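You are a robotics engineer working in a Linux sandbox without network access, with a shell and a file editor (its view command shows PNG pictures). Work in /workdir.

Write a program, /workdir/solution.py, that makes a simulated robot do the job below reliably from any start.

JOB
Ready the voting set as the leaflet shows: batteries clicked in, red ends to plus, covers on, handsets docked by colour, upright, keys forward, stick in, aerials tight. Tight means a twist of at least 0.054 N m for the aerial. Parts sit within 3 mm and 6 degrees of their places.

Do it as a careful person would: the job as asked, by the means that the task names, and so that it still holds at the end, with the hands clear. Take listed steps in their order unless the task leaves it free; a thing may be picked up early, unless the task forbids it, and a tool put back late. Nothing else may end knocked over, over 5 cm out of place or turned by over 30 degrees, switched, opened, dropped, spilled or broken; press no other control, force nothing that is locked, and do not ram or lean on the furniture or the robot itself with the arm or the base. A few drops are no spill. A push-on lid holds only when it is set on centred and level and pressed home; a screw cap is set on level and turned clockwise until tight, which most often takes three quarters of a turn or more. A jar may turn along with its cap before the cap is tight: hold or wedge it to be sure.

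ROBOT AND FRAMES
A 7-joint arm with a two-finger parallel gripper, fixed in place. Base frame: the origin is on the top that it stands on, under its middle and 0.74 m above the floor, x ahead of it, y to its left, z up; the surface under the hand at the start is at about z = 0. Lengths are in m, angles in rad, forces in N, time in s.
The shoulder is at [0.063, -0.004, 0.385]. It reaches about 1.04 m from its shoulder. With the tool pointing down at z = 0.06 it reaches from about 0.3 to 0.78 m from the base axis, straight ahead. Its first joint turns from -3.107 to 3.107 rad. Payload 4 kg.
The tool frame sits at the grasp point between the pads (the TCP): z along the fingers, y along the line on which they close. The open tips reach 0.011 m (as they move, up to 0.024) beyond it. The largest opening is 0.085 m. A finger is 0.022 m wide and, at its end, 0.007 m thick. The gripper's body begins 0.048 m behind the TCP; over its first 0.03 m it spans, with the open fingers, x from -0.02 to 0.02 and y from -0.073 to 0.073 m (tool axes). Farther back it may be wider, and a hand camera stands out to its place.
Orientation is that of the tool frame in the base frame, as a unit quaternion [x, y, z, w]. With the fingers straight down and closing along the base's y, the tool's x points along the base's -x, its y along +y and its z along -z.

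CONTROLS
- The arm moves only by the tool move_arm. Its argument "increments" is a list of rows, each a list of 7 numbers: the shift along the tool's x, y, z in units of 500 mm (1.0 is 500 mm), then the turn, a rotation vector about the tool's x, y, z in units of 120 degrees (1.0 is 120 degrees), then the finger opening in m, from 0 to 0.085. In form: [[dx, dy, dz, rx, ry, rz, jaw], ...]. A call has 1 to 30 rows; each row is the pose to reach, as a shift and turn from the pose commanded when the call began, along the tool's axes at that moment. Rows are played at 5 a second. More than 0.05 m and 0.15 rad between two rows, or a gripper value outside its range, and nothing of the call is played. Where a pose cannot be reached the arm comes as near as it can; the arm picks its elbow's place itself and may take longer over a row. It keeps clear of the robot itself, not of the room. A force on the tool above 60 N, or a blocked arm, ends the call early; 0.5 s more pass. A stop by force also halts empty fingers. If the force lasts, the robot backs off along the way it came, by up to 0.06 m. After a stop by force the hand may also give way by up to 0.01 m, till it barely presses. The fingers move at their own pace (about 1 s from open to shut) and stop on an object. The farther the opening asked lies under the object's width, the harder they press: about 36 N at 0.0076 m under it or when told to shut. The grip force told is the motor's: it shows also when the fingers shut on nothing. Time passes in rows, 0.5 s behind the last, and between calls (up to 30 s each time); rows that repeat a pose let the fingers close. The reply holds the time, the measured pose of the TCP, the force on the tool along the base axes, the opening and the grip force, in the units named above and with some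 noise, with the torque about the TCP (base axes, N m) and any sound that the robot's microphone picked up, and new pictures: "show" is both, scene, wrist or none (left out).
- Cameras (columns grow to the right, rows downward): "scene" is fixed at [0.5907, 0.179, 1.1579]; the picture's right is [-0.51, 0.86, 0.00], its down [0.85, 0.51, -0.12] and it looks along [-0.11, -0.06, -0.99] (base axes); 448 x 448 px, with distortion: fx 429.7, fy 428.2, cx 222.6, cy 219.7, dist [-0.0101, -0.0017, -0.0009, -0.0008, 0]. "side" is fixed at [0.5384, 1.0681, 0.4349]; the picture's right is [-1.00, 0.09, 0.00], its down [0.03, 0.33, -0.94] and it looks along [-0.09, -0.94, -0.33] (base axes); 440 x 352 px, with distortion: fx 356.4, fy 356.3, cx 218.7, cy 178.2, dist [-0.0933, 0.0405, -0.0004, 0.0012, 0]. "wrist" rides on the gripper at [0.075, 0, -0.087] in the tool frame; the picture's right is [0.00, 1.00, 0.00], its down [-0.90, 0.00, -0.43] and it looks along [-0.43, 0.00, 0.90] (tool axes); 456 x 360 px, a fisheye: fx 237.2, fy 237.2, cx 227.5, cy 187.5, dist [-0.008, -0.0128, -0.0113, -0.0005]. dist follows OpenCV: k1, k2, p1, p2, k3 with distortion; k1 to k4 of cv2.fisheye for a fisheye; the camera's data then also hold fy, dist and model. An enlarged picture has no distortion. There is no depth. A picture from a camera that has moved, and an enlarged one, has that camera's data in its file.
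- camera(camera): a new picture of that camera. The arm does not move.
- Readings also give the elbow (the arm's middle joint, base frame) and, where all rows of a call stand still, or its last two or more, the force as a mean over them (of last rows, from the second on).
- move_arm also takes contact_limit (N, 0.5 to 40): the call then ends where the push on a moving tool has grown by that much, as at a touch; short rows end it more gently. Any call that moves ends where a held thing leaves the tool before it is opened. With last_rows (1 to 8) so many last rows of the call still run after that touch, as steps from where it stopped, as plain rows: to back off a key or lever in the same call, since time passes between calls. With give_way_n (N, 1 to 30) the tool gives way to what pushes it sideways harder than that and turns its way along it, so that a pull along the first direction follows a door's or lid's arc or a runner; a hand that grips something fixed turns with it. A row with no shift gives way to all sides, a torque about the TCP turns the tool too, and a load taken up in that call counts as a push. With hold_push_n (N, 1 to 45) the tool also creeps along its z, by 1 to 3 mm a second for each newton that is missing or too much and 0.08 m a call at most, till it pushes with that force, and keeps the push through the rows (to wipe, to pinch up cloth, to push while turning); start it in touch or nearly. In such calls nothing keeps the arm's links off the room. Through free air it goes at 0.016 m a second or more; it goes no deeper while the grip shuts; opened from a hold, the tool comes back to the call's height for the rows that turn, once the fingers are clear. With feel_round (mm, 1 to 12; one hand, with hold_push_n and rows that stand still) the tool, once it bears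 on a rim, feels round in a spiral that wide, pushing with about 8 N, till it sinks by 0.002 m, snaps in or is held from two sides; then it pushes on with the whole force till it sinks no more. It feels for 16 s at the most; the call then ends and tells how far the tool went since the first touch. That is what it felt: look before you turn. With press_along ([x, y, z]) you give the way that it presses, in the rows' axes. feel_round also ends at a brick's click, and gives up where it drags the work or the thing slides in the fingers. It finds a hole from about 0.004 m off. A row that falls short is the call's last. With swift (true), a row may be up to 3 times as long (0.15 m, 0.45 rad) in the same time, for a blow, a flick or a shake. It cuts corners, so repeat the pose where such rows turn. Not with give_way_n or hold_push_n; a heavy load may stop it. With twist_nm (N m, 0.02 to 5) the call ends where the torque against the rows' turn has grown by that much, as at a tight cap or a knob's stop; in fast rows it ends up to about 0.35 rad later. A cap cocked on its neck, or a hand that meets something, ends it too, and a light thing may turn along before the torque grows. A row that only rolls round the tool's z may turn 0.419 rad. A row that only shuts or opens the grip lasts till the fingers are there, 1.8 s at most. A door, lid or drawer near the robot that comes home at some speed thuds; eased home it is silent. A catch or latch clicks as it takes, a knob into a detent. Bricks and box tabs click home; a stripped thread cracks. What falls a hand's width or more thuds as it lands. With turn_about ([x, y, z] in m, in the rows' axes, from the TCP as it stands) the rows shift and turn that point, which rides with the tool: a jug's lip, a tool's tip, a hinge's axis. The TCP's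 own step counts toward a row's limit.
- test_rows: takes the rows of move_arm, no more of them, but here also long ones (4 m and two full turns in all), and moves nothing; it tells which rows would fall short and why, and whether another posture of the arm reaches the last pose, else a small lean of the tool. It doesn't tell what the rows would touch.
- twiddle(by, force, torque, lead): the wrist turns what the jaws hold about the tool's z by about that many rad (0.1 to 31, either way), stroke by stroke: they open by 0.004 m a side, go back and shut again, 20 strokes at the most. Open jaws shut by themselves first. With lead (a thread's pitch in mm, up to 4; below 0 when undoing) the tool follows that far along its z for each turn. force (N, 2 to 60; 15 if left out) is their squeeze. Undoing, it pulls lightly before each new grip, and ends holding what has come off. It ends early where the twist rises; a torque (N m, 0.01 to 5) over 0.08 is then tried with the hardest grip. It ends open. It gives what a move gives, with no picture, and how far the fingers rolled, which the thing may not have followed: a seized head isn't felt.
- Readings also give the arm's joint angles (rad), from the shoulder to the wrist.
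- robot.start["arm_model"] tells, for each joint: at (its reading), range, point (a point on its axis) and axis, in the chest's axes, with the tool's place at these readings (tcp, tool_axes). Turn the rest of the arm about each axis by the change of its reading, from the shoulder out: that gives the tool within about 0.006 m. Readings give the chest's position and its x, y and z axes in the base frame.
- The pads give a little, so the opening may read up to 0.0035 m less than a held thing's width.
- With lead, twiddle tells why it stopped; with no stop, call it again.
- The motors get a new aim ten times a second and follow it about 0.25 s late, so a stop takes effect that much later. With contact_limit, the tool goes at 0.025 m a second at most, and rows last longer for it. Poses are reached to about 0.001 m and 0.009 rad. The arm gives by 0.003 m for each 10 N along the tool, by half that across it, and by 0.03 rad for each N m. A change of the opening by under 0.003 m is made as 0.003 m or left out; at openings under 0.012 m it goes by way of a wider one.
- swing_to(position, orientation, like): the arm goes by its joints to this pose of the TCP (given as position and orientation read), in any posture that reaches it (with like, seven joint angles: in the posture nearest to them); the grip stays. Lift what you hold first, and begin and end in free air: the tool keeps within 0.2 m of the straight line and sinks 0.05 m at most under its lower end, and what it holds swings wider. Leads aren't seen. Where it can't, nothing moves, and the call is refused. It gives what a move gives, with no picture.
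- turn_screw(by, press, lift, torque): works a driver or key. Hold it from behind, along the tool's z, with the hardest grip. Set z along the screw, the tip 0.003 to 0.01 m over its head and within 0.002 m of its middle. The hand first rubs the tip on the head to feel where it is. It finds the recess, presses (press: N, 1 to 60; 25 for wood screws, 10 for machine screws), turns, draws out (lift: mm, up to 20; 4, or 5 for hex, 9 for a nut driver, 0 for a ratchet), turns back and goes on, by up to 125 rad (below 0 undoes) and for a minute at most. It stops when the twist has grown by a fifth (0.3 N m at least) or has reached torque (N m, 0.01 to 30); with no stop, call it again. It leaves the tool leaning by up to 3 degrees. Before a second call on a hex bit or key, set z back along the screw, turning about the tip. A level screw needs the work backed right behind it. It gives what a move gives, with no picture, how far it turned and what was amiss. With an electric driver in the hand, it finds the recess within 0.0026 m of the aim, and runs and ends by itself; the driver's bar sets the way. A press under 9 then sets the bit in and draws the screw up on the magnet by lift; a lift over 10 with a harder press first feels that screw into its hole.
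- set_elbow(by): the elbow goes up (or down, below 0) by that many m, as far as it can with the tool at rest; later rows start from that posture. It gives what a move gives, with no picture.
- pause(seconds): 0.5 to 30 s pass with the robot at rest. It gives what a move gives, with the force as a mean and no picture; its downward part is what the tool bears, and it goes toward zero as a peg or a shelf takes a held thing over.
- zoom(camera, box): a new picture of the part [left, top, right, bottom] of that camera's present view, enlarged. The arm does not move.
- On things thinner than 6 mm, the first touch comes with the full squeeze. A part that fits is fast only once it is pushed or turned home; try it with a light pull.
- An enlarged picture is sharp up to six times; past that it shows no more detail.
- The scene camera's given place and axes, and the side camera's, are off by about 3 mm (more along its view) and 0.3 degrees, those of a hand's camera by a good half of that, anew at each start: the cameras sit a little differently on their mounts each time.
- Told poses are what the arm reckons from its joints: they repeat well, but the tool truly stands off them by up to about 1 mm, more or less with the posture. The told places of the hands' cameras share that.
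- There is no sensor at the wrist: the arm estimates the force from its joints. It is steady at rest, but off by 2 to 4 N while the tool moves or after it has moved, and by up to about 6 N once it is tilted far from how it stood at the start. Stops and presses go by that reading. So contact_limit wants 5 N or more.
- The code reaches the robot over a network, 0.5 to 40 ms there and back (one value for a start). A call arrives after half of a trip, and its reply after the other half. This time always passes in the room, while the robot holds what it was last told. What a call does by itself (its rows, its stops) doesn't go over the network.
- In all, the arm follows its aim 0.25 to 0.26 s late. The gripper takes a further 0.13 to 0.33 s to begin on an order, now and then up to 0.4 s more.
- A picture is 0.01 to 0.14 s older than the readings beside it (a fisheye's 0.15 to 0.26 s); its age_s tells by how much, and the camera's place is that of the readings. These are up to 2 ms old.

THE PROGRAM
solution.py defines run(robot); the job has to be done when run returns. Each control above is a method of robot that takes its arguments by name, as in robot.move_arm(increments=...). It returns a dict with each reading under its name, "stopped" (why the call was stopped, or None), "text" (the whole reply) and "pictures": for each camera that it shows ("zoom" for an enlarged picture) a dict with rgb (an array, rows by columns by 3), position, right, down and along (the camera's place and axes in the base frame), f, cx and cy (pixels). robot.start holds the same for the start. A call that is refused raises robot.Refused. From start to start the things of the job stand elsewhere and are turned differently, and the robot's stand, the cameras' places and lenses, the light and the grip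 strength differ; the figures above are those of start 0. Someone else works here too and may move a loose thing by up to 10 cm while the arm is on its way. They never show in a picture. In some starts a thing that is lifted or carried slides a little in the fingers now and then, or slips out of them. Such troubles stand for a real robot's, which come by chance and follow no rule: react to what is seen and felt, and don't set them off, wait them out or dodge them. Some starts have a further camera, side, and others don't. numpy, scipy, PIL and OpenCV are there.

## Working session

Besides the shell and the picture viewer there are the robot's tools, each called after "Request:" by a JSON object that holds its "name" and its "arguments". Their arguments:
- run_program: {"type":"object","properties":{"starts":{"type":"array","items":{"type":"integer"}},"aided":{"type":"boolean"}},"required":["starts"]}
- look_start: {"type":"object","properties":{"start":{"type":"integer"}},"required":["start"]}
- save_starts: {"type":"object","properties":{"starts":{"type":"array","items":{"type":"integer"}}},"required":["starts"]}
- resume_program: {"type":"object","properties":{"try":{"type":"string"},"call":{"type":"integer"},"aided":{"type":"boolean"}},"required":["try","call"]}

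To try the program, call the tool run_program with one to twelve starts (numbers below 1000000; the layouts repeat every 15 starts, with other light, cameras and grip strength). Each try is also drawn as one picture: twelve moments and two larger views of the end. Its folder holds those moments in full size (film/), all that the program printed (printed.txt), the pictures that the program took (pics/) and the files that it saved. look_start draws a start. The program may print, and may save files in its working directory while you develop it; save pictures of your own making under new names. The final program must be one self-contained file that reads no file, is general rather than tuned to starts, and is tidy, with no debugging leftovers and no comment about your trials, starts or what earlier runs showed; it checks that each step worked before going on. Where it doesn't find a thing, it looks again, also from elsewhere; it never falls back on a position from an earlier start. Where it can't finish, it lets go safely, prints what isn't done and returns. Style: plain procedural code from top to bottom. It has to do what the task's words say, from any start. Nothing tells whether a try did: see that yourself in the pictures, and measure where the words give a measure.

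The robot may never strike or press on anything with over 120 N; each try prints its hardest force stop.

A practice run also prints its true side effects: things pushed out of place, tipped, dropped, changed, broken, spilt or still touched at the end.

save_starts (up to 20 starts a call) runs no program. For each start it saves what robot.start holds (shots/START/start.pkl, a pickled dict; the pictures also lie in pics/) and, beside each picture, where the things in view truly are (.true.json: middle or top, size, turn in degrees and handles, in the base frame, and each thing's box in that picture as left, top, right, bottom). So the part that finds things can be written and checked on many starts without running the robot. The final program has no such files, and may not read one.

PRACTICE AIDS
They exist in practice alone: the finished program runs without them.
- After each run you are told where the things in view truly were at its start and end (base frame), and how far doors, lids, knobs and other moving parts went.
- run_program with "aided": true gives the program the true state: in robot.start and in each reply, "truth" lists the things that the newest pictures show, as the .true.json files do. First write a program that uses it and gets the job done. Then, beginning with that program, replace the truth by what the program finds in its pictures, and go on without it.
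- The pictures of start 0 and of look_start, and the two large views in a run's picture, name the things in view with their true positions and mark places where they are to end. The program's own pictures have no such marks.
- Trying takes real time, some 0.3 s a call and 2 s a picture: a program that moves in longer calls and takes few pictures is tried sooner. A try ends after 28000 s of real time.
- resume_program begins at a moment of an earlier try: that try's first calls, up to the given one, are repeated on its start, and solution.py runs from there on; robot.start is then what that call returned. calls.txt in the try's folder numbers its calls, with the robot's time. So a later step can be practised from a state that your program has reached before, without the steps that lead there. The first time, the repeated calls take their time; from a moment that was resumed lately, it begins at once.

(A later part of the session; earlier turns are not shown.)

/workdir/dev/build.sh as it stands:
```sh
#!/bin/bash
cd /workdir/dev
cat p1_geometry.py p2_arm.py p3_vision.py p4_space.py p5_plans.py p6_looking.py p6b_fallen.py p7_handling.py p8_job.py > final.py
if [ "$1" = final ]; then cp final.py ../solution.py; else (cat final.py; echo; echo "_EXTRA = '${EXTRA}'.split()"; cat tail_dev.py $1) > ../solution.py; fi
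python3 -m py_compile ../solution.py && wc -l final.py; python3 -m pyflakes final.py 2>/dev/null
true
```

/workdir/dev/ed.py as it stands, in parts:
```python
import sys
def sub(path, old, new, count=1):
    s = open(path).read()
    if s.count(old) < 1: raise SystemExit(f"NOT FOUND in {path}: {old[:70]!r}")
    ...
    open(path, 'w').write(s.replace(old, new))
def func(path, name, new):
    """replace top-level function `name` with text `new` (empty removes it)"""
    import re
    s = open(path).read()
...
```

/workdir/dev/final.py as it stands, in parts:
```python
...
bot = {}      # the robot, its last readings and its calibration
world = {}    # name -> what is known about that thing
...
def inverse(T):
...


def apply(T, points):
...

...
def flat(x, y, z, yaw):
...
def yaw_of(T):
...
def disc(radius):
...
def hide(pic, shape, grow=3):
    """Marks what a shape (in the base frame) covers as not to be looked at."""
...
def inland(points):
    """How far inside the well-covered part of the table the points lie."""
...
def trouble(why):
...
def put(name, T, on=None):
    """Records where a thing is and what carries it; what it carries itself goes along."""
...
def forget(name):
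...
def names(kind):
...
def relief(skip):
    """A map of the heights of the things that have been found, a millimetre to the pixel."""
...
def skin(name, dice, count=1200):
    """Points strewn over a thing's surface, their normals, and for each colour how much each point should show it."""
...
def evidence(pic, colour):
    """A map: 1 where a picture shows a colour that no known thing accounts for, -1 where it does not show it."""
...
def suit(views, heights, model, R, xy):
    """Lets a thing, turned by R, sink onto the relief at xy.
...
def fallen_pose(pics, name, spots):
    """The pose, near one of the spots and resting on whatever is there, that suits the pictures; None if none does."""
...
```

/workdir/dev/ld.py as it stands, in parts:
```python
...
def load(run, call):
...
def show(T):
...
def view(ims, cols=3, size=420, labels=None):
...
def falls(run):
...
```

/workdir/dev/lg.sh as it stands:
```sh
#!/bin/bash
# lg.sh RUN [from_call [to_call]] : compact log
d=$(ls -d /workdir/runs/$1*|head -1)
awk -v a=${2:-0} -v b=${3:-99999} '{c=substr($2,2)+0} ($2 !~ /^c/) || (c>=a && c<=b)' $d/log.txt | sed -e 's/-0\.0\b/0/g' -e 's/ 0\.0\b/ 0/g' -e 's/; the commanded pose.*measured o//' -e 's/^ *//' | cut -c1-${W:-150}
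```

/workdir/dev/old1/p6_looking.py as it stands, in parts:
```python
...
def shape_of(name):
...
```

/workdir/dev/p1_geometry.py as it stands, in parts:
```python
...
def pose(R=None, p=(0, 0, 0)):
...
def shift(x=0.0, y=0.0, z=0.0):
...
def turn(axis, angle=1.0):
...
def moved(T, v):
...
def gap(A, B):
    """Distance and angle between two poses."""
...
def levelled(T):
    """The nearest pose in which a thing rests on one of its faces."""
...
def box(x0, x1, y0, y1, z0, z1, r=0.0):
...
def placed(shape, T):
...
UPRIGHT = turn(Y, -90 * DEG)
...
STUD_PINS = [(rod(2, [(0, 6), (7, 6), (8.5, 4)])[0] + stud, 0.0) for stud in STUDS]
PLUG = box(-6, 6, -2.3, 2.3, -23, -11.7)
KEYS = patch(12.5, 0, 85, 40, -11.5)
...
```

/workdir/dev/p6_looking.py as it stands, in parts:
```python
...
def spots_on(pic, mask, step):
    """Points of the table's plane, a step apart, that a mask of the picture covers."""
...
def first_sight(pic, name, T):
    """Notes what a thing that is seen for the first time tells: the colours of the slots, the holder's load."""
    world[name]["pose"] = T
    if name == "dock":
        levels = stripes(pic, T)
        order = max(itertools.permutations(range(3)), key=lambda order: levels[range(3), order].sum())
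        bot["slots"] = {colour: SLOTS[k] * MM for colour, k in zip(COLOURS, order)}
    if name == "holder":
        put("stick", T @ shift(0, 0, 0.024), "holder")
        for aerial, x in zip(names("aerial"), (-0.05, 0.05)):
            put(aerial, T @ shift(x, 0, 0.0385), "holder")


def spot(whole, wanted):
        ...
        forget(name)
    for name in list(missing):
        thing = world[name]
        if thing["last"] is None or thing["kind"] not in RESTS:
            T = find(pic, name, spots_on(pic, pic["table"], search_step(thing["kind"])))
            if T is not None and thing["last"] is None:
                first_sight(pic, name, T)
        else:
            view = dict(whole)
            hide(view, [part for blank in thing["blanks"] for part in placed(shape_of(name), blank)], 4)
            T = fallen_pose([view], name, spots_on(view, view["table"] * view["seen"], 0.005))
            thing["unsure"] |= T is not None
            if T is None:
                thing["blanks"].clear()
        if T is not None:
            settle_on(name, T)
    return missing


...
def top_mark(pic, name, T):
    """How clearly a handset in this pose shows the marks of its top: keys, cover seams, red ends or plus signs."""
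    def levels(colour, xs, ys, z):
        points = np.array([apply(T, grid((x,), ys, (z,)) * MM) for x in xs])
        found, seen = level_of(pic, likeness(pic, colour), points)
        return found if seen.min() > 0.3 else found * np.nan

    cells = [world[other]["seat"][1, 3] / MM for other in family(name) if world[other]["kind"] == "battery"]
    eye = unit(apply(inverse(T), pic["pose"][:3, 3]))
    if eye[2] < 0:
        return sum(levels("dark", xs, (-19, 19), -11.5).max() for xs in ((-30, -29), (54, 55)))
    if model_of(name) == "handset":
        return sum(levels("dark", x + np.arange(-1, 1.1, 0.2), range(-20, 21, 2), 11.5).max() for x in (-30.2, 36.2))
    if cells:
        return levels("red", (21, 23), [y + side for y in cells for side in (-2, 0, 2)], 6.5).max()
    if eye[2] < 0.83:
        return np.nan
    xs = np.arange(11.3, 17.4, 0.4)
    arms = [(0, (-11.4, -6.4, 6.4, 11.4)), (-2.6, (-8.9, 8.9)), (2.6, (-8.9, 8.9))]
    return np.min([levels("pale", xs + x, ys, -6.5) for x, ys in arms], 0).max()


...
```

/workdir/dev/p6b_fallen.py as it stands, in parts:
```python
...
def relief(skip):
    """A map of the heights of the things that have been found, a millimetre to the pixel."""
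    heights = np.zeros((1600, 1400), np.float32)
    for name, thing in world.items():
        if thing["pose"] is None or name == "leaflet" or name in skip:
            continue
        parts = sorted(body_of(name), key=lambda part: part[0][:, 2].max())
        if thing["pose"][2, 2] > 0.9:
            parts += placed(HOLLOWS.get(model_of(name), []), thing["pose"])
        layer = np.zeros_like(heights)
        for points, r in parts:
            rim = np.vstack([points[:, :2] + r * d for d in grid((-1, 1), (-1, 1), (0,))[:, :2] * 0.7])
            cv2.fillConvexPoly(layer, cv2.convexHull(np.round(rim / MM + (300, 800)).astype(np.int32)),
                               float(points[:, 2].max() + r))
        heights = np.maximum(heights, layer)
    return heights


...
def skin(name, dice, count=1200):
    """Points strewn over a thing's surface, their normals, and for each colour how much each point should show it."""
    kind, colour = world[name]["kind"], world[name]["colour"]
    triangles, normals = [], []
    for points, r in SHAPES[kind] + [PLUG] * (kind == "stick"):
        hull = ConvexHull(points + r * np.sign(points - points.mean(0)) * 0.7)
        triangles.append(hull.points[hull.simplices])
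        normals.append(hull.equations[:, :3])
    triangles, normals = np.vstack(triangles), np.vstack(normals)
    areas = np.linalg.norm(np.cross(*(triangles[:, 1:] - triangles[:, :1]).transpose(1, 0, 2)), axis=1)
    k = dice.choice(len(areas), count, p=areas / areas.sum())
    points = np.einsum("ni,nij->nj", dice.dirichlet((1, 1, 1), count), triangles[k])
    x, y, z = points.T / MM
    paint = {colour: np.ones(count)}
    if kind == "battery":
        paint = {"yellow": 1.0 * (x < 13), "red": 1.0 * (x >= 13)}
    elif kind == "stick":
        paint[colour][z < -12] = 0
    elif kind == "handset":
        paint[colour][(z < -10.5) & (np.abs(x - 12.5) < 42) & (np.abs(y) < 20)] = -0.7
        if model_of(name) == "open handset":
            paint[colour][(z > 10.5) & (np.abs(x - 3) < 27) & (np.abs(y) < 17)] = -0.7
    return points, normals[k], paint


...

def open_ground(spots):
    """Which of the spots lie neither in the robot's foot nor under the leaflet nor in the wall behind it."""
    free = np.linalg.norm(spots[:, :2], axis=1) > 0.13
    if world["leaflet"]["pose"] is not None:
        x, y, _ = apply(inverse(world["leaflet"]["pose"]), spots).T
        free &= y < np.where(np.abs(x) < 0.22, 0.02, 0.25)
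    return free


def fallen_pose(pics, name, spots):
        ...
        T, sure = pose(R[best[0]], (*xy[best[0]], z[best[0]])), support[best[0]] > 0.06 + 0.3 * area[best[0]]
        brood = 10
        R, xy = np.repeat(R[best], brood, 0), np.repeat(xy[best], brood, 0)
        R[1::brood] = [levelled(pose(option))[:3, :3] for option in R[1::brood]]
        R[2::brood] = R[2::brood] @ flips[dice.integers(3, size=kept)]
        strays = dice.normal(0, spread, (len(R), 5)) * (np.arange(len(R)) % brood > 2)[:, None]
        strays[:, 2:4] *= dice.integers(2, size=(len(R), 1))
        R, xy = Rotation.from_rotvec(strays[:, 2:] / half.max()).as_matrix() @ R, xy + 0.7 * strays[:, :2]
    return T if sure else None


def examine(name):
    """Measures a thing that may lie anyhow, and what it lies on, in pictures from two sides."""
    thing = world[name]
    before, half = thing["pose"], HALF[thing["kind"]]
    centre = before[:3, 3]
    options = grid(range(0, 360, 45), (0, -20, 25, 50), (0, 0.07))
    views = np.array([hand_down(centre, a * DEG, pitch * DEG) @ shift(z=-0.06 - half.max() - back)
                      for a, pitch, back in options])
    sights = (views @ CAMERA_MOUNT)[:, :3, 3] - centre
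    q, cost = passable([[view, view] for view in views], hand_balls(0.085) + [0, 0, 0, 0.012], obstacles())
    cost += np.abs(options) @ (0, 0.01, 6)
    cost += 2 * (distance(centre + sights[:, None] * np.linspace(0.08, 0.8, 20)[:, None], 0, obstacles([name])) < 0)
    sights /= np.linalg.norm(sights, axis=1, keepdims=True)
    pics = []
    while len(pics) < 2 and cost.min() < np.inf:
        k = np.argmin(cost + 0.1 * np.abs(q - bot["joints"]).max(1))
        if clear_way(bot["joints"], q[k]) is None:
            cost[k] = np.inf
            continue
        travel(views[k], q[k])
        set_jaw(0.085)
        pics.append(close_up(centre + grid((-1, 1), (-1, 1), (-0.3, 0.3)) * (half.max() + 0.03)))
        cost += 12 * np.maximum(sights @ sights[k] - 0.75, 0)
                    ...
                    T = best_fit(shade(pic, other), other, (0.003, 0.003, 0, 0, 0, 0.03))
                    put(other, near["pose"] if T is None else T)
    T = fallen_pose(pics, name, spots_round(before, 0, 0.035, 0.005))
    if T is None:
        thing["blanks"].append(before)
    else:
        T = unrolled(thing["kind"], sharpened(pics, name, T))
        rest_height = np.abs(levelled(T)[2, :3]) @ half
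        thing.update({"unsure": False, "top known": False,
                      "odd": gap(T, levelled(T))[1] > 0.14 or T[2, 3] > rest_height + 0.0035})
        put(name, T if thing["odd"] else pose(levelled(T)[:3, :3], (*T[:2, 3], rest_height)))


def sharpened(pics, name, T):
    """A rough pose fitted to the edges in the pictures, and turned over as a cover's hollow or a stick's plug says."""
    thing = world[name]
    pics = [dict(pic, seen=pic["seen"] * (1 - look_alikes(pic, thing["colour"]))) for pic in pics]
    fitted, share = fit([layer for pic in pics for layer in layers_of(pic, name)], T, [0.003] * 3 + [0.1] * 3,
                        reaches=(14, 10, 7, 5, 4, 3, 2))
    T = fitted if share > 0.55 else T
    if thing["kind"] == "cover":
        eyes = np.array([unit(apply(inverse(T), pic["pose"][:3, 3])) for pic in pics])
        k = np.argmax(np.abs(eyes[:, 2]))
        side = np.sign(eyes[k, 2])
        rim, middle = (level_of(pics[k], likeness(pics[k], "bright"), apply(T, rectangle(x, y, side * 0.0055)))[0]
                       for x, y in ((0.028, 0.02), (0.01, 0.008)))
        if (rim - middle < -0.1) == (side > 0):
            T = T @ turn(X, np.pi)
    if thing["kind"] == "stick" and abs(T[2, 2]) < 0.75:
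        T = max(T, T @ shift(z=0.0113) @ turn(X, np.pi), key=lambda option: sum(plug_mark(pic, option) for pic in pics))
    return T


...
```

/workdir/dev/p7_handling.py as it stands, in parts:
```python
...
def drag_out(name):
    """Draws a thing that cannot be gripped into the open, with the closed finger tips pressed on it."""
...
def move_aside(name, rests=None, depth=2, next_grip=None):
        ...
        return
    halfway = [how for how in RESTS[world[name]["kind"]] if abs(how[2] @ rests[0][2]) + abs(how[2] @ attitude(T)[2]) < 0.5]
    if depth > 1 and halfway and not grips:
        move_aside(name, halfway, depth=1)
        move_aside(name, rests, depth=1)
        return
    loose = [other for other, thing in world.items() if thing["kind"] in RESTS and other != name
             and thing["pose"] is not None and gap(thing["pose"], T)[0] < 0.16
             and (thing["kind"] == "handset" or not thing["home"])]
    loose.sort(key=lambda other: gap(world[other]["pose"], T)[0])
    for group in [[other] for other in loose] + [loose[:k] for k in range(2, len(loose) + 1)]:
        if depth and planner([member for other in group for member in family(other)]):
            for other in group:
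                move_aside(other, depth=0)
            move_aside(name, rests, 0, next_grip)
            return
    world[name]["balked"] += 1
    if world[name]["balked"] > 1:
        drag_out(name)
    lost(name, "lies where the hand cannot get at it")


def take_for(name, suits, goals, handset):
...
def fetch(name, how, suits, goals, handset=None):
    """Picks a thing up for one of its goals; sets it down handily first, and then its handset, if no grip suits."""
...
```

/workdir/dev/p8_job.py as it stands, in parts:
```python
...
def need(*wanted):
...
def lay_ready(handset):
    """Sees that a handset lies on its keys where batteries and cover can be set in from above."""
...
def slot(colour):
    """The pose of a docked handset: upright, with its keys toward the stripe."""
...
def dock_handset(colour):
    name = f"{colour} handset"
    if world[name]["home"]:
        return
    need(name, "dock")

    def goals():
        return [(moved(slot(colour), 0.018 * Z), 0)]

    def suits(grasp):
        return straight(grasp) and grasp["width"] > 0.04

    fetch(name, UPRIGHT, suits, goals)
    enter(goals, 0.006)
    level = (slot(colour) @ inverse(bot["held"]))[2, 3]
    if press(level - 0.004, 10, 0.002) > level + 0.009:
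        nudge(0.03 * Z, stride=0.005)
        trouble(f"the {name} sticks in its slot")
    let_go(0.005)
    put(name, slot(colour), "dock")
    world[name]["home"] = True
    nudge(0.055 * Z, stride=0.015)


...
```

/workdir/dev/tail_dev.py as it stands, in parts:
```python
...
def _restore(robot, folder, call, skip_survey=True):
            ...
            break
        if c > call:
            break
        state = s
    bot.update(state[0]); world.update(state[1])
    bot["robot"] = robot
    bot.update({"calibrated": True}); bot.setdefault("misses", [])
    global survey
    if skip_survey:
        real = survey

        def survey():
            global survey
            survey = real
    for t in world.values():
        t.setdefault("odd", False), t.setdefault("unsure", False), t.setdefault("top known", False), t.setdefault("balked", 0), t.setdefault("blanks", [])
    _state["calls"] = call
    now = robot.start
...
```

```bash
cd /workdir/dev; python3 mm.py 039_start13:151,152 039_start8:98,99 039_start9:52,57; sed -n 795,803p /workdir/runs/039_start13/log.txt | cut -c1-200
```

```text
 2293.8 c1715   locate f148 aerial 2 d [-1.2 -0.2 -0.2 0.1 -0.0 1.2] share 0.91 at [410.3 390.2 45.3 0.1 -0.1 -28.9]
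 2305.1 c1724   -> {pitch=0.000 offset=0.000 width=0.011 opening=0.027 cost=0.006 total=0.496}
 2306.1 c1726  regard f149 aerial 2 d [0.0 0.2 -0.4 -0.3 0.2 -0.0] share 0.76 at [410.3 390.6 104.4 -0.2 0.2 -28.9]
 2306.1 c1726  line_up fn dock
 2306.1 c1726   low way len 0.61 top 0.271 0.3s q [-0.41, 0.31, -0.01, 2.33, -0.02, 0.5, -0.11]
 2309.5 c1727   !! stopped in row 13: the held thing left the tool; the commanded pose is now the measured one [] z 163.5 F [0.8, 1.6, 0.9] w 0.0028
 2311.0 c1728   trouble the aerial 2 slipped out of the fingers
 2312.6 c1729  survey
 2318.5 c1736   fallen f150 aerial 2 [1026.9 335.1 33.3 -65.7 147.6 67.3] yaw -140 tilt 135 truth ([0.522, 0.015, 0.091], -143.0, 0) 0.9s
```

View /workdir/dev/a.png

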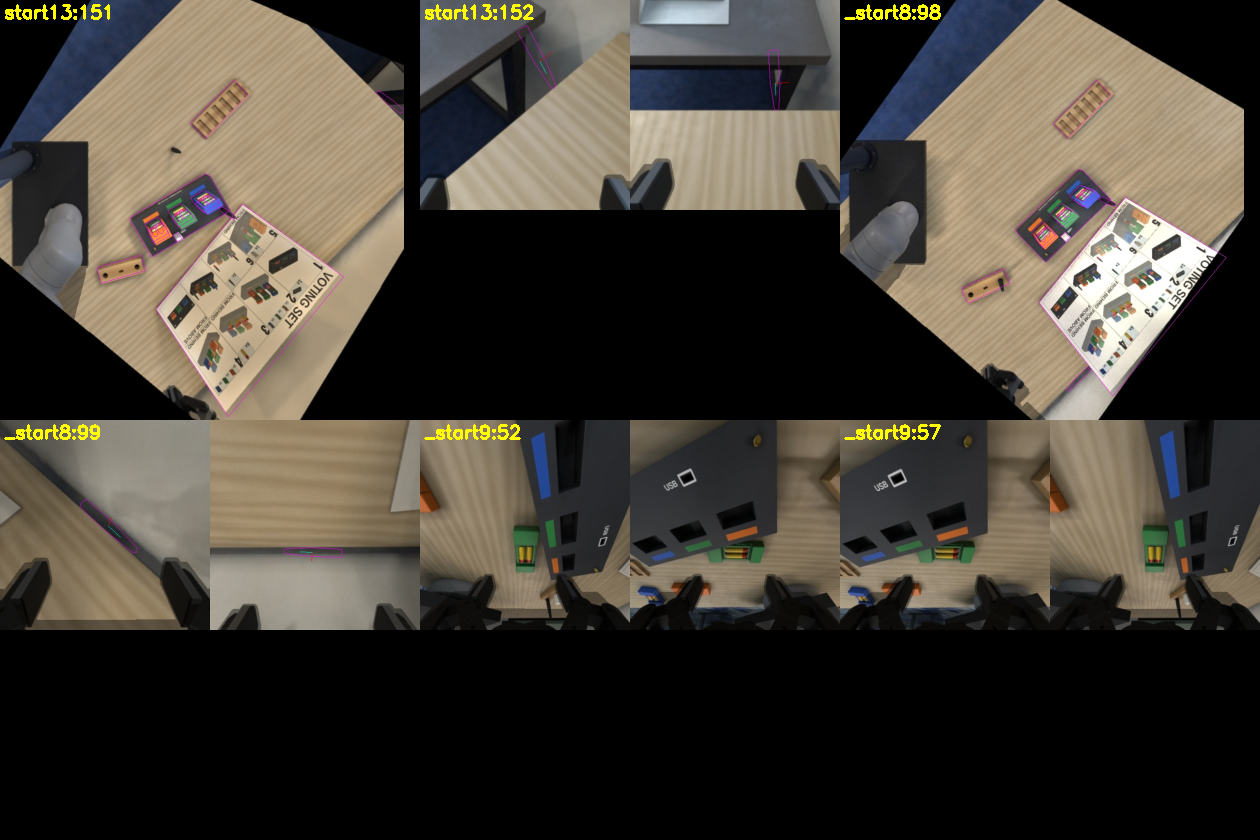

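```bash
cd /workdir/dev; cat > t.py <<'E'
from ld import *
for run, c, p in (('039_start13', 1730, (1.027, 0.335, 0)), ('039_start8', 1175, (0.585, -0.52, 0)), ('039_start9', 500, (0.5,0,0)), ('039_start6', 500, (0.5,0,0)), ('033_start10', 500, (0.5,0,0)), ('033_start4', 500, (0.5,0,0)), ('035_start12', 500, (0.5,0,0)), ('035_start14', 500, (0.5,0,0)), ('036_start11', 500, (0.5,0,0))):
    load(run, c)
    L = F.inverse(F.world['leaflet']['pose'])
    t = F.apply(L, F.bot['table'])
    print(run, 'inland', F.inland(np.array([p])).round(3), 'leaflet frame', F.apply(L, p).round(3), 'table', t.min(0).round(2), t.max(0).round(2), 'base', F.apply(L, (0,0,0)).round(2))
for run in ('039_start13', '039_start8'):
    n = 0
    for pics, name, spots, truth in falls(run):
        if 'aerial' not in name or len(pics) > 1: continue
        last = F.world[name]['last']
        for r in (0.15, 0.35):
            s = spots[np.linalg.norm(spots[:, :2] - last[:2, 3], axis=1) < r]
            print(run, name, show(last), r, show(F.fallen_pose(pics, name, s)))
        n += 1
        if n > 2: break
for pics, name, spots, truth in falls('039_start9'):
    if name == 'green handset' and len(pics) > 1:
        print(show(F.world[name]['last']), show(F.fallen_pose(pics, name, spots)), [show(F.world[n]['pose']) for n in ['dock']], [(n, t['on'], t['odd'], t['unsure']) for n, t in F.world.items() if t['kind']=='battery' and t['on']!='rack'])
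E
python3 t.py
```

```text
039_start13 inland [-0.072] leaflet frame [-0.726  0.128  0.   ] table [-0.68 -0.53  0.  ] [0.33 0.35 0.  ] base [ 0.19 -0.45  0.  ]
039_start8 inland [-0.088] leaflet frame [0.316 0.241 0.   ] table [-0.53 -0.55  0.  ] [0.42 0.22 0.  ] base [ 0.29 -0.54  0.  ]
039_start9 inland [0.354] leaflet frame [-0.016 -0.169 -0.   ] table [-0.59 -0.57 -0.  ] [ 0.64  0.23 -0.  ] base [ 0.29 -0.56 -0.  ]
039_start6 inland [0.339] leaflet frame [-0.034 -0.107 -0.   ] table [-0.64 -0.5  -0.  ] [ 0.42  0.24 -0.  ] base [ 0.3  -0.48 -0.  ]
033_start10 inland [0.345] leaflet frame [-0.201 -0.138  0.   ] table [-0.66 -0.54  0.  ] [0.53 0.22 0.  ] base [ 0.14 -0.5   0.  ]
033_start4 inland [0.289] leaflet frame [-0.201 -0.094  0.   ] table [-0.6 -0.5 -0. ] [0.46 0.25 0.  ] base [-0.54 -0.46  0.  ]
035_start12 inland [0.35] leaflet frame [-0.018 -0.139  0.   ] table [-0.48 -0.58  0.  ] [0.59 0.24 0.  ] base [ 0.38 -0.44  0.  ]
035_start14 inland [0.354] leaflet frame [-0.226 -0.07   0.   ] table [-0.74 -0.48  0.  ] [0.34 0.36 0.  ] base [ 0.04 -0.49  0.  ]Traceback (most recent call last):
  File "/workdir/dev/t.py", line 3, in <module>
    load(run, c)
    ~~~~^^^^^^^^
  File "/workdir/dev/ld.py", line 12, in load
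    (b, w), c = best
    ^^^^^^^^^
TypeError: cannot unpack non-iterable NoneType object
```

```bash
cd /workdir/dev; sed -i "s/, ('036_start11', 500, (0.5,0,0))//" t.py; python3 t.py | tail -n +9 | cut -c1-330
```

```text
039_start13 aerial 2 [173.6 -194.2 108.9 0.3 -0.4 -165.0] 0.15 None
039_start13 aerial 2 [173.6 -194.2 108.9 0.3 -0.4 -165.0] 0.35 [200.7 -29.8 7.0 58.4 -85.2 -70.9]
039_start13 aerial 2 [370.4 152.6 120.4 -0.2 0.3 -24.7] 0.15 [384.0 188.8 45.7 -2.8 -1.8 78.6]
039_start13 aerial 2 [370.4 152.6 120.4 -0.2 0.3 -24.7] 0.35 [384.2 188.5 45.7 -2.8 -1.6 64.4]
039_start13 aerial 2 [1094.2 316.4 39.2 124.9 -79.0 5.1] 0.15 [1025.1 336.7 33.6 -62.1 151.5 67.6]
039_start13 aerial 2 [1094.2 316.4 39.2 124.9 -79.0 5.1] 0.35 [1029.4 332.8 35.8 45.5 -23.6 84.0]
039_start8 aerial 1 [342.5 -210.8 109.5 -0.2 0.2 -154.5] 0.15 [345.3 -215.0 46.8 140.2 -26.5 19.8]
039_start8 aerial 1 [342.5 -210.8 109.5 -0.2 0.2 -154.5] 0.35 [345.4 -213.4 50.5 135.9 -53.9 28.8]
039_start8 aerial 1 [581.5 -525.0 7.0 100.8 41.8 -100.8] 0.15 [585.2 -520.2 6.9 44.5 -79.6 24.0]
039_start8 aerial 1 [581.5 -525.0 7.0 100.8 41.8 -100.8] 0.35 [584.9 -520.3 7.2 36.4 -82.9 32.2]
039_start8 aerial 1 [612.5 -494.2 7.0 100.7 41.9 -100.7] 0.15 [586.3 -519.0 6.9 47.7 -79.2 22.8]
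039_start8 aerial 1 [612.5 -494.2 7.0 100.7 41.9 -100.7] 0.35 [586.1 -519.1 6.9 39.2 -82.2 30.0]
[203.8 -144.1 11.9 -0.4 -0.9 35.5] [203.0 -147.6 11.0 -0.0 -0.0 35.1] ['[470.2 -29.8 22.0 0.0 -0.0 -118.0]'] [('battery 1', None, False, False), ('battery 2', None, False, False), ('battery 3', 'orange handset', False, False), ('battery 4', 'orange handset', False, False), ('battery 5', None, False, False), ('battery 6', None, F
[346.8 -26.7 11.2 -0.5 -0.3 40.8] [346.7 -26.6 11.0 0.0 -0.0 40.1] ['[469.6 -28.3 22.0 -0.0 0.0 -117.3]'] [('battery 1', None, False, False), ('battery 2', None, False, False), ('battery 3', 'orange handset', False, False), ('battery 4', 'orange handset', False, False), ('battery 5', None, False, False), ('battery 6', None, Fals
[354.5 -24.3 11.4 0.6 -0.7 -136.4] None ['[469.7 -28.7 22.0 -0.0 0.0 -117.3]'] [('battery 1', 'green handset', False, False), ('battery 2', 'blue handset', False, False), ('battery 3', 'orange handset', False, False), ('battery 4', 'orange handset', False, False), ('battery 5', 'green handset', False, False), ('battery 6', 'blue
[354.9 -24.4 11.6 0.6 -1.7 -136.1] None ['[469.4 -28.9 22.0 -0.0 0.0 -117.6]'] [('battery 1', 'green handset', False, False), ('battery 2', 'blue handset', False, False), ('battery 3', 'orange handset', False, False), ('battery 4', 'orange handset', False, False), ('battery 5', 'green handset', False, False), ('battery 6', 'blue
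[364.0 -24.7 40.4 23.0 -1.8 -138.9] [353.9 -25.5 11.0 -0.0 0.0 -136.4] ['[469.9 -28.5 22.0 -0.0 0.0 -117.6]'] [('battery 1', 'green handset', False, False), ('battery 2', 'blue handset', False, False), ('battery 3', 'orange handset', False, False), ('battery 4', 'orange handset', False, False), ('battery 5', 'green handset', Fal
[315.8 -4.8 12.7 -3.1 -1.7 43.9] [317.6 -6.2 11.0 -0.0 0.0 -134.2] ['[469.9 -28.5 22.0 -0.0 0.0 -117.6]'] [('battery 1', 'green handset', False, False), ('battery 2', 'blue handset', False, False), ('battery 3', 'orange handset', False, False), ('battery 4', 'orange handset', False, False), ('battery 5', 'green handset', False, 
[402.8 -359.6 61.7 3.9 -90.2 5.0] [403.0 -361.2 61.6 4.3 -90.3 4.1] ['[469.0 -29.3 22.4 -0.0 0.0 -117.4]'] [('battery 1', 'green handset', False, False), ('battery 2', 'blue handset', False, False), ('battery 3', 'orange handset', False, False), ('battery 4', 'orange handset', False, False), ('battery 5', 'green handset', False,
```

```bash
cd /workdir/dev; cat > t.py <<'E'
from ld import *
ims=[]
for pics, name, spots, truth in falls('039_start9'):
    if name == 'green handset' and len(pics) > 1 and abs(truth['centre'][0]-0.354)<0.001:
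        F.forget(name)
        T = F.flat(*truth['centre'][:2], 0.0115, truth['yaw']*F.DEG)
        model = F.skin(name, np.random.default_rng(0))
        h = F.relief([])
        for pic in pics:
            e = F.evidence(pic, 'green')
            print(F.suit([(pic, {'green': e})], h, model, T[None,:3,:3], T[None,:2,3]))
            ims += [np.clip(pic['image'],0,255).astype(np.uint8), np.dstack([(e*127+127).astype(np.uint8)]*3)]
view(ims[:8], 4, 380)
E
python3 t.py
```

```text
(array([0.0502124]), array([-0.5080406]), array([1.61810364]))
(array([0.0502124]), array([-0.4714235]), array([1.22144354]))
(array([0.01096]), array([0.15582926]), array([1.17857811]))
(array([0.01096]), array([0.76940763]), array([1.58513202]))
(array([0.0502124]), array([-0.09974099]), array([1.55349812]))
(array([0.0502124]), array([-0.2264493]), array([1.06830396]))
```

View /workdir/dev/a.png

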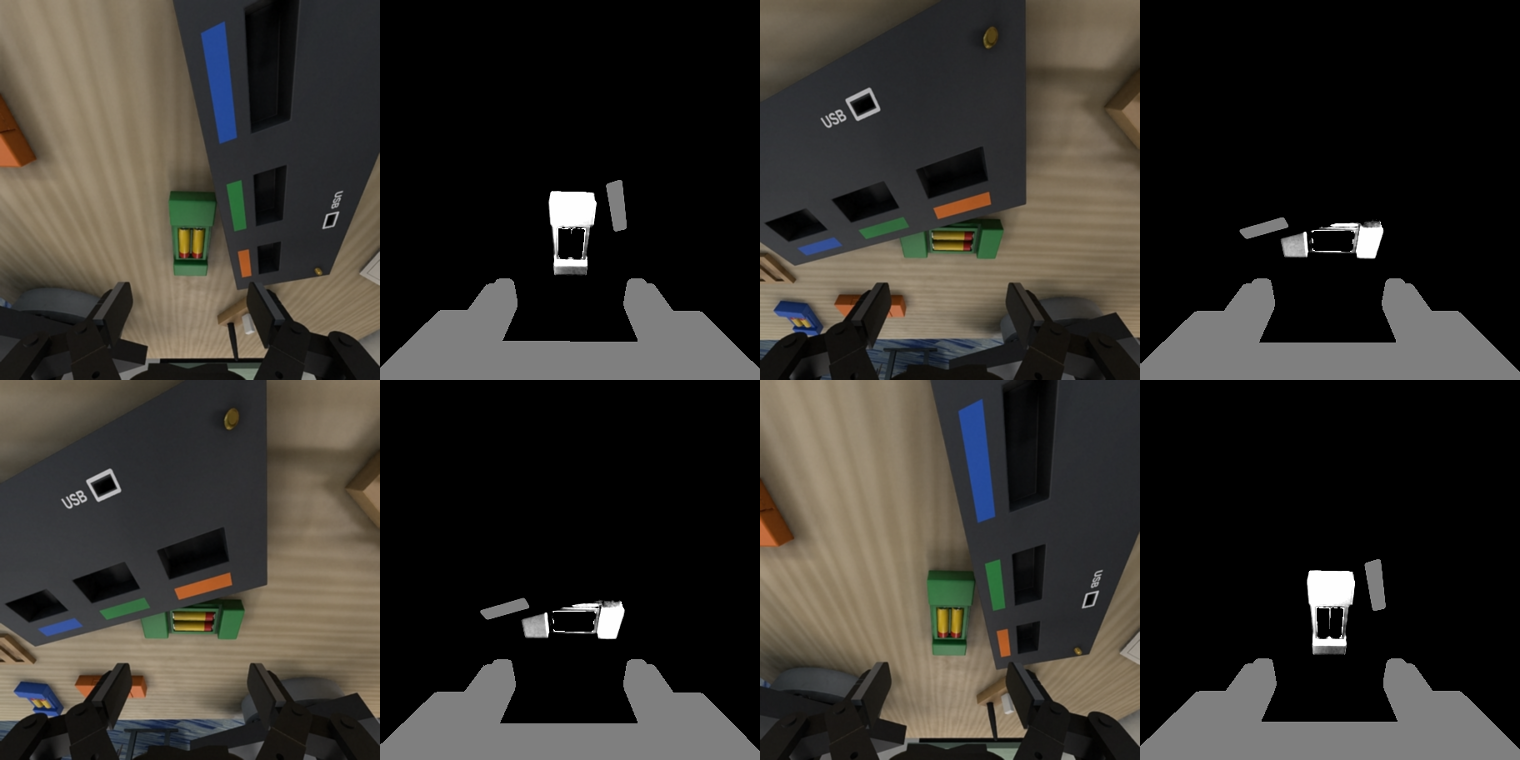

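```bash
cd /workdir/dev; cat > e.py <<'E'
from ed import *
f = 'p6b_fallen.py'
sub(f, "        heights = np.maximum(heights, layer)\n", "        heights = np.maximum(heights, cv2.erode(layer, disc(2)) if name == \"dock\" else layer)\n")
sub(f, """            paint[colour][(z > 10.5) & (np.abs(x - 3) < 27) & (np.abs(y) < 17)] = -0.7
""", """            paint[colour][(z > 10.5) & (np.abs(x - 3) < 27) & (np.abs(y) < 17)] = -0.7
            points[(z > 2) & (np.abs(x - 3) < 33), 2] = 0.002
""")
func(f, 'open_ground', '''def open_ground(spots):
    """Which of the spots lie on the table, and neither in the robot's foot nor under the leaflet."""
    free = (np.linalg.norm(spots[:, :2], axis=1) > 0.13) & (inland(spots) > -0.06)
    if world["leaflet"]["pose"] is not None:
        x, y, _ = apply(inverse(world["leaflet"]["pose"]), spots).T
        free &= y < np.where(np.abs(x) < 0.22, 0.02, 0.18)
    return free
''')
sub(f, """    return T if sure else None

""", """    if sure and world[name]["kind"] == "handset":
        T = min(T, T @ turn(Z, np.pi), key=lambda option: gap(option, last)[1])
        world[name]["top known"] &= min(T[2, 0], last[2, 0]) > 0.9
    return T if sure else None

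""")
sub(f, """    sights /= np.linalg.norm(sights, axis=1, keepdims=True)
""", """    sights /= np.linalg.norm(sights, axis=1, keepdims=True)
    cost -= 2 * np.abs(sights @ before[:3, 2]) * (thing["kind"] == "handset")
""")
sub(f, """        thing.update({"unsure": False, "top known": False,
                      "odd": gap(T, levelled(T))[1] > 0.14 or T[2, 3] > rest_height + 0.0035})
        put(name, T if thing["odd"] else pose(levelled(T)[:3, :3], (*T[:2, 3], rest_height)))
""", """        thing.update(unsure=False, odd=gap(T, levelled(T))[1] > 0.14 or T[2, 3] > rest_height + 0.0035)
        put(name, T if thing["odd"] else pose(levelled(T)[:3, :3], (*T[:2, 3], rest_height)))
        for seat in POCKETS.get(thing["kind"], ()) if world["holder"]["pose"] is not None else ():
            home = world["holder"]["pose"] @ seat
            if np.linalg.norm((T - home)[:2, 3]) < 0.005 and T[2, 2] > 0.97:
                put(name, pose(levelled(T)[:3, :3], (*T[:2, 3], home[2, 3])), "holder")
                thing["odd"] = False
""")
sub(f, """    if thing["kind"] == "stick" and abs(T[2, 2]) < 0.75:
""", """    if thing["kind"] in ("stick", "aerial") and T[2, 2] < -0.75:
        T = T @ shift(z=0.0113 * (thing["kind"] == "stick")) @ turn(X, np.pi)
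    if thing["kind"] == "stick" and abs(T[2, 2]) < 0.75:
""")
sub('p1_geometry.py', "PLUG = box(", """POCKETS = {"stick": [shift(0, 0, 0.024)], "aerial": [shift(x, 0, 0.0385) for x in (-0.05, 0.05)]}
PLUG = box(""")
f = 'p6_looking.py'
sub(f, """        put("stick", T @ shift(0, 0, 0.024), "holder")
        for aerial, x in zip(names("aerial"), (-0.05, 0.05)):
            put(aerial, T @ shift(x, 0, 0.0385), "holder")
""", """        for kind, seats in POCKETS.items():
            for load, seat in zip(names(kind), seats):
                put(load, T @ seat, "holder")
""")
sub(f, """            view = dict(whole)
            hide(view, [part for blank in thing["blanks"] for part in placed(shape_of(name), blank)], 4)
            T = fallen_pose([view], name, spots_on(view, view["table"] * view["seen"], 0.005))
            thing["unsure"] |= T is not None
            if T is None:
                thing["blanks"].clear()
""", """            T = find_fallen(whole, name)
""")
sub(f, """    if eye[2] < 0:
        return sum(""", """    if -0.5 < eye[2] < 0.7:
        return np.nan
    if eye[2] < 0:
        return sum(""")
sub('p6b_fallen.py', "def examine(name):", '''def find_fallen(pic, name):
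    """Where a view from above shows a thing lying anyhow, searching outward from its last place; None if nowhere."""
    thing, pic = world[name], dict(pic)
    hide(pic, [part for blank in thing["blanks"] for part in placed(shape_of(name), blank)], 4)
    spots = spots_on(pic, pic["table"] * pic["seen"], 0.005)
    for radius in (0.3, np.inf):
        T = fallen_pose([pic], name, spots[np.linalg.norm(spots[:, :2] - thing["last"][:2, 3], axis=1) < radius])
        if T is not None:
            thing["unsure"] = True
            return T
    thing["blanks"].clear()
    return None


def examine(name):''')
f = 'p7_handling.py'
sub(f, """             and (thing["kind"] == "handset" or not thing["home"])]""", """             and (not thing["home"] or thing["kind"] == "handset" and world[name]["balked"] > 2)]""")
sub(f, """    if world[name]["balked"] > 1:
        drag_out(name)
""", """    if world[name]["balked"] > 1:
        drag_out(name)
    if world[name]["balked"] % 3 == 0:
        world[name]["blanks"].append(T)
""")
sub('p8_job.py', """    need(name, "dock")

    def goals():
        return [(moved(slot(colour)""", """    need(name, "dock")
    if not world[name]["top known"]:
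        lay_ready(name)

    def goals():
        return [(moved(slot(colour)""")
sub('p8_job.py', """    fetch(name, UPRIGHT, suits, goals)
""", """    fetch(name, UPRIGHT, suits, goals)
    if not world[name]["top known"]:
        trouble(f"the top of the {name} cannot be told from its foot")
""")
E
python3 e.py; ./build.sh; python3 t_top.py 035_start12 039_start13 039_start8 039_start9 2>&1 | cut -c1-230
```

```text
2397 final.py
035_start12 green handset handset x [ 0. -0.  1.] z [-0.87  0.5   0.  ] ([0.43, 0.369, 0.062], 150.0, 90) [([0.95, 0.32, -0.08], nan, nan), ([0.76, 0.16, 0.62], nan, nan)]
035_start12 green handset handset x [ 0. -0.  1.] z [0.13 0.99 0.  ] ([0.468, 0.233, 0.062], 82.0, 90) [([0.94, 0.21, 0.27], nan, nan), ([0.77, 0.5, -0.39], nan, nan)]
039_start13 green handset open handset x [-0.76 -0.65 -0.01] z [-0.   -0.01  1.  ] ([0.256, 0.277, 0.012], -140.0, 0) [([-0.26, 0.22, 0.94], 2.29, 1.94), ([-0.42, -0.49, 0.76], nan, nan)]
039_start13 orange handset open handset x [-0.52 -0.85 -0.01] z [-0.   -0.01  1.  ] ([0.352, 0.246, 0.012], -121.0, 0) [([-0.18, 0.3, 0.94], 0.75, 0.0), ([-0.56, -0.32, 0.77], 0.73, 0.0)]
039_start13 orange handset handset x [-0.52 -0.85 -0.02] z [-0.01 -0.01  1.  ] ([0.355, 0.25, 0.012], -121.0, 0) [([-0.19, 0.3, 0.94], -5.21, -5.41), ([-0.56, -0.32, 0.76], -5.37, -5.46)]
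039_start13 orange handset handset x [ 0.01 -0.01  1.  ] z [ 0.61  0.79 -0.  ] ([0.357, 0.113, 0.062], 53.0, 90) [([0.94, 0.26, 0.21], nan, nan), ([0.76, -0.39, 0.52], nan, nan)]
039_start13 green handset handset x [-0.65  0.76 -0.  ] z [-0.01 -0.01  1.  ] ([0.305, 0.273, 0.012], 131.0, 0) [([-0.23, -0.27, 0.93], -4.76, -5.02), ([0.47, -0.44, 0.76], -4.82, -4.95)]
039_start13 blue handset handset x [-0.46 -0.89 -0.01] z [ 0.   -0.01  1.  ] ([0.31, 0.464, 0.012], -117.0, 0) [([-0.16, 0.31, 0.94], -5.25, -5.43), ([-0.58, -0.28, 0.76], -5.2, -5.28)]
039_start8 green handset open handset x [0.37 0.93 0.  ] z [ 0.01 -0.    1.  ] ([0.191, 0.06, 0.012], -111.0, 0) [([0.22, -0.58, 0.78], nan, nan), ([0.52, 0.22, 0.82], nan, nan)]
039_start8 green handset open handset x [-0.43 -0.9  -0.  ] z [ 0. -0.  1.] ([0.283, 0.23, 0.012], -116.0, 0) [([-0.14, 0.3, 0.94], 2.35, 1.92), ([-0.57, -0.28, 0.77], nan, nan)]
039_start8 green handset handset x [-0.59 -0.8  -0.  ] z [-0.01  0.    1.  ] ([0.315, 0.364, 0.012], -126.0, 0) [([-0.2, 0.28, 0.94], -4.55, -4.92), ([-0.51, -0.37, 0.78], -4.74, -4.95)]
039_start8 blue handset handset x [ 0.43 -0.9  -0.  ] z [-0.01 -0.01  1.  ] ([0.403, 0.189, 0.012], -64.0, 0) [([0.15, 0.32, 0.94], -4.89, -5.18), ([-0.57, 0.29, 0.77], -5.09, -5.22)]
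039_start9 green handset open handset x [0.82 0.57 0.01] z [-0.01 -0.01  1.  ] ([0.203, -0.146, 0.012], -145.0, 0) [([0.13, -0.62, 0.77], nan, nan), ([-0.48, -0.08, 0.88], 1.68, 2.11)]
039_start9 green handset open handset x [0.76 0.65 0.  ] z [ 0.01 -0.01  1.  ] ([0.346, -0.028, 0.012], -140.0, 0) [([0.64, 0.05, 0.77], nan, nan), ([0.04, -0.63, 0.77], nan, nan)]
039_start9 green handset open handset x [-0.72 -0.69 -0.  ] z [ 0.01 -0.02  1.  ] ([0.354, -0.027, 0.012], -137.0, 0) [([-0.65, -0.03, 0.76], 0.63, 0.0), ([-0.02, 0.63, 0.78], 0.68, 0.0)]
039_start9 green handset open handset x [-0.72 -0.69  0.  ] z [ 0.01 -0.01  1.  ] ([0.354, -0.027, 0.012], -137.0, 0) [([-0.01, 0.63, 0.77], 0.66, 0.0), ([-0.64, -0.02, 0.77], 0.65, 0.0)]
039_start9 green handset open handset x [-0.71 -0.7  -0.01] z [-0.01 -0.    1.  ] ([0.354, -0.027, 0.012], -137.0, 0) [([-0.25, 0.25, 0.94], 0.74, 0.0), ([0.38, 0.45, 0.81], 0.64, 0.0)]
039_start9 green handset open handset x [0.73 0.69 0.01] z [ 0.01 -0.02  1.  ] ([0.316, -0.006, 0.012], -137.0, 0) [([0.47, -0.42, 0.78], 0.0, 0.7), ([-0.44, -0.44, 0.78], 0.0, 0.66)]
039_start9 orange handset handset x [-0.72 -0.7  -0.  ] z [ 0.01 -0.01  1.  ] ([0.344, 0.208, 0.012], -136.0, 0) [([-0.24, -0.24, 0.94], -4.88, -5.2), ([-0.45, 0.45, 0.77], -5.04, -5.26)]
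039_start9 green handset handset x [ 0. -0.  1.] z [-0.99 -0.11  0.  ] ([0.402, -0.362, 0.062], -174.0, 90) [([0.94, -0.33, 0.05], nan, nan), ([0.76, 0.09, 0.64], nan, nan)]
```

```bash
cd /workdir/dev; cat > e.py <<'E'
from ed import *
f = 'p6b_fallen.py'
sub(f, """    if thing["kind"] in ("stick", "aerial") and T[2, 2] < -0.75:
        T = T @ shift(z=0.0113 * (thing["kind"] == "stick")) @ turn(X, np.pi)
""", """    if thing["kind"] == "aerial" and T[2, 2] < -0.75:
        T = T @ turn(X, np.pi)
""")
sub(f, """            if np.linalg.norm((T - home)[:2, 3]) < 0.005 and T[2, 2] > 0.97:
                put(name, pose(levelled(T)[:3, :3], (*T[:2, 3], home[2, 3])), "holder")
""", """            if np.linalg.norm((T - home)[:2, 3]) < 0.005 and abs(T[2, 2]) > 0.97:
                put(name, flat(*T[:2, 3], home[2, 3], yaw_of(T)), "holder")
""")
E
python3 e.py; EXTRA="drag_out" ./build.sh; for r in 039_start13:944 039_start13:1728 039_start8:1172 039_start9:572; do grep -E "^ *${r#*:}[ .:]" /workdir/runs/${r%:*}/calls.txt | cut -c1-120; done; head -5 /workdir/runs/039_start8/calls.txt | cut -c1-150; ./lg.sh 039_start9 560 610 | cut -c1-150
```

```text
2397 final.py
944 1195.9 s move_arm
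1728 2311.0 s pause
1172 1512.5 s move_arm
572 713.2 s move_arm
1 1.9 s move_arm
2 9.6 s swing_to
3 10.6 s pause
4 10.6 s zoom
5 10.7 s zoom
702.1 c560    -> 0.0387
702.1 c560   let_go
703.8 c561    -> orange cover
703.8 c561   press_home [0.3392, 0.2048, 0.0243] 0.0020
707.9 c565    press 0.0422 47 0.0030
710.9 c569     !!  ['heard: snap'] z 46.5 F [-2.7, -0.6, 15.5] w 0
712.3 c571     -> 0.0464
713.2 c572   move_aside green handset list
713.2 c572    take green handset fn
713.2 c572    trouble the green handset lies where the hand cannot get at it
713.2 c572   survey
719.0 c578    fallen f050 green handset [354.5 -24.3 11.4 0.6 -0.7 -136.4] yaw -136 tilt 1 truth ([0.354, -0.027, 0.012], -137.0, 0) 1.1s
719.0 c578    overview f051
719.0 c578    examine green handset
732.1 c585     fallen f052 green handset None  truth ([0.354, -0.027, 0.012], -137.0, 0) 1.5s
732.1 c585   trouble the green handset has not been found
732.1 c585   survey
737.6 c591    fallen f053 green handset None  truth ([0.354, -0.027, 0.012], -137.0, 0) 0.1s
737.6 c591    overview f054
741.6 c597    fallen f055 green handset [354.9 -24.4 11.6 0.6 -1.7 -136.1] yaw -136 tilt 1 truth ([0.354, -0.027, 0.012], -137.0, 0) 1.0s
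741.6 c597    overview f056
741.6 c597    examine green handset
752.2 c603     fallen f057 green handset None  truth ([0.354, -0.027, 0.012], -137.0, 0) 1.5s
752.2 c603   trouble the green handset has not been found
752.2 c603   survey
757.7 c609    fallen f058 green handset None  truth ([0.354, -0.027, 0.012], -137.0, 0) 0.1s
757.7 c609    overview f059
```

```bash
cd /workdir/dev; python3 - <<'E'
from ed import *
sub('tail_dev.py', "    if skip_survey:\n", "    if skip_survey and not bot['holds'] and not any(t.get('unsure') for t in world.values()):\n")
E
EXTRA="drag_out" ./build.sh; for r in 039_start13:945 039_start13:1729  039_start13:1730 039_start8:1173 039_start9:573; do grep -E "^ *${r#*:}[ .:]" /workdir/runs/${r%:*}/calls.txt | cut -c1-120; done
```

```text
2397 final.py
945 1197.4 s move_arm
1729 2312.6 s move_arm
1730 2315.1 s swing_to
1173 1514.1 s move_arm
573 718.0 s swing_to
```

Request:
{"name": "resume_program", "arguments": {"try": "039_start8", "call": 1173, "aided": true}}

```text
start 8: the program ran to its end; ended at 1712 s after 62 calls; force stops 0; side effects: none; picture: runs/040_start8/film.png
truly, at the start (base frame, m): voting dock middle [0.532, -0.01, 0.027], turned -136.0 degrees; blue voting handset middle [0.324, 0.155, 0.012], turned -116.0 degrees; green voting handset middle [0.2, 0.052, 0.012], turned -125.0 degrees; orange voting handset middle [0.452, 0.229, 0.012], turned -25.0 degrees; battery middle [0.586, 0.42, 0.007], turned 54.0 degrees; battery middle [0.644, 0.258, 0.007], turned 21.0 degrees; blue battery cover middle [0.826, 0.295, 0.006], turned 168.0 degrees; battery middle [0.492, 0.409, 0.007], turned 36.0 degrees; battery middle [0.54, 0.369, 0.007], turned 82.0 degrees; green battery cover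 middle [0.599, 0.189, 0.006], turned -137.0 degrees; battery middle [0.481, 0.32, 0.007], turned -30.0 degrees; battery middle [0.717, 0.296, 0.007], turned 56.0 degrees; orange battery cover middle [0.711, 0.134, 0.006], turned -86.0 degrees; aerial middle [0.343, -0.21, 0.05], turned -155.0 degrees; aerial middle [0.253, -0.253, 0.05], turned -155.0 degrees; receiver stick middle [0.298, -0.232, 0.035], turned -155.0 degrees
truly, at the end (base frame, m): voting dock middle [0.532, -0.01, 0.027], turned -136.0 degrees; blue voting handset middle [0.579, 0.057, 0.083], turned -46.0 degrees; green voting handset middle [0.521, 0.002, 0.083], turned -47.0 degrees; orange voting handset middle [0.464, -0.054, 0.083], turned -46.0 degrees; battery middle [0.528, 0.007, 0.086], turned 42.0 degrees; battery middle [0.573, 0.05, 0.086], turned 42.0 degrees; blue battery cover middle [0.583, 0.052, 0.086], turned -97.0 degrees; battery middle [0.515, -0.005, 0.086], turned 42.0 degrees; battery middle [0.471, -0.048, 0.086], turned 43.0 degrees; green battery cover middle [0.525, -0.003, 0.086], turned -112.0 degrees; battery middle [0.458, -0.06, 0.086], turned 42.0 degrees; battery middle [0.586, 0.062, 0.086], turned 43.0 degrees; orange battery cover middle [0.468, -0.058, 0.086], turned -46.0 degrees; aerial middle [0.477, -0.122, 0.091], turned -149.0 degrees; aerial middle [0.646, 0.041, 0.091], turned -134.0 degrees; receiver stick middle [0.531, -0.067, 0.058], turned -136.0 degrees
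Not done: []
```

```bash
cd /workdir/dev; ./lg.sh 040_start8 | cut -c1-190 | head -24; tail -3 ../solution.py
```

```text
1514.1 c1173  RESUMED /workdir/runs/039_start8/all.txt c1173
1514.1 c1173  survey
1518.2 c1179   fallen f001 aerial 1 [344.5 -210.3 49.7 0.8 -3.0 -143.6] yaw -144 tilt 2 truth ([0.343, -0.21, 0.05], -168.0, 0) 0.8s
1518.2 c1179   overview f002
1518.2 c1179   examine aerial 1
1531.7 c1186    fallen f003 aerial 1 [342.3 -209.7 49.5 0 0 -151.2] yaw -151 tilt 0 truth ([0.343, -0.21, 0.05], -168.0, 0) 1.2s
1531.7 c1186  take aerial 1 fn
1539.8 c1193   locate f004 aerial 1 d [1.4 -0.7 -0.2 -1.6 -1.6 0] share 0.68 at [340.9 -209.8 49.3 -2.7 1.6 -151.5]
1550.9 c1202   -> {pitch=0.000 offset=0.000 width=0.011 opening=0.027 cost=0.047 total=0.074}
1552.0 c1204  regard f005 aerial 1 d [-1.0 1.1 -0.2 1.6 1.8 0] share 0.71 at [342.1 -210.2 109.1 0.1 0.1 -151.5]
1552.0 c1204  line_up fn dock
1552.0 c1204   low way len 0.17 top 0.197 0.2s q [-0.27, 0.58, 0.02, 1.81, 0.01, 0.79, 0.25]
1554.7 c1205   followed miss 0.0006 q [-0.3, 0.58, -0.04, 1.81, 0.06, 0.79, 0.21]
1555.7 c1207   regard f006 aerial 1 d [-0.4 0.2 0.7 0.1 0.1 0] share 0.73 at [476.3 -121.7 155.9 0.2 -0.1 -136.0]
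1555.7 c1209   locate f007 dock d [-0.2 0.1 0.1 0 0 -0.1] share 0.70 at [531.6 -10.6 21.9 0 0 -136.2]
1555.7 c1209   -> [476.3 -121.9 95.4 0 0 -136.2]
1561.5 c1214  locate f008 dock d [0.2 -0.1 0 0 0 0.1] share 0.63 at [531.4 -10.6 21.9 0 0 -136.1]
1561.5 c1214  feel_in [476.1 -122.0 95.4 0 0 -136.1] 0.0030 3 3.5000
1566.8 c1219   press 0.1366 3.5000
1570.5 c1224    -> 0.1367
1570.5 c1224   -> True
1570.5 c1224  press 0.1326 3
1572.6 c1227   -> 0.1357
1635.3 c1228  !!  ['fingers rolled: 14.992'] z 134.2 F [-0.3, -1.8, -1.1] w 0.0176
    left = work()
    finish()
    print("Not done:", left)
```

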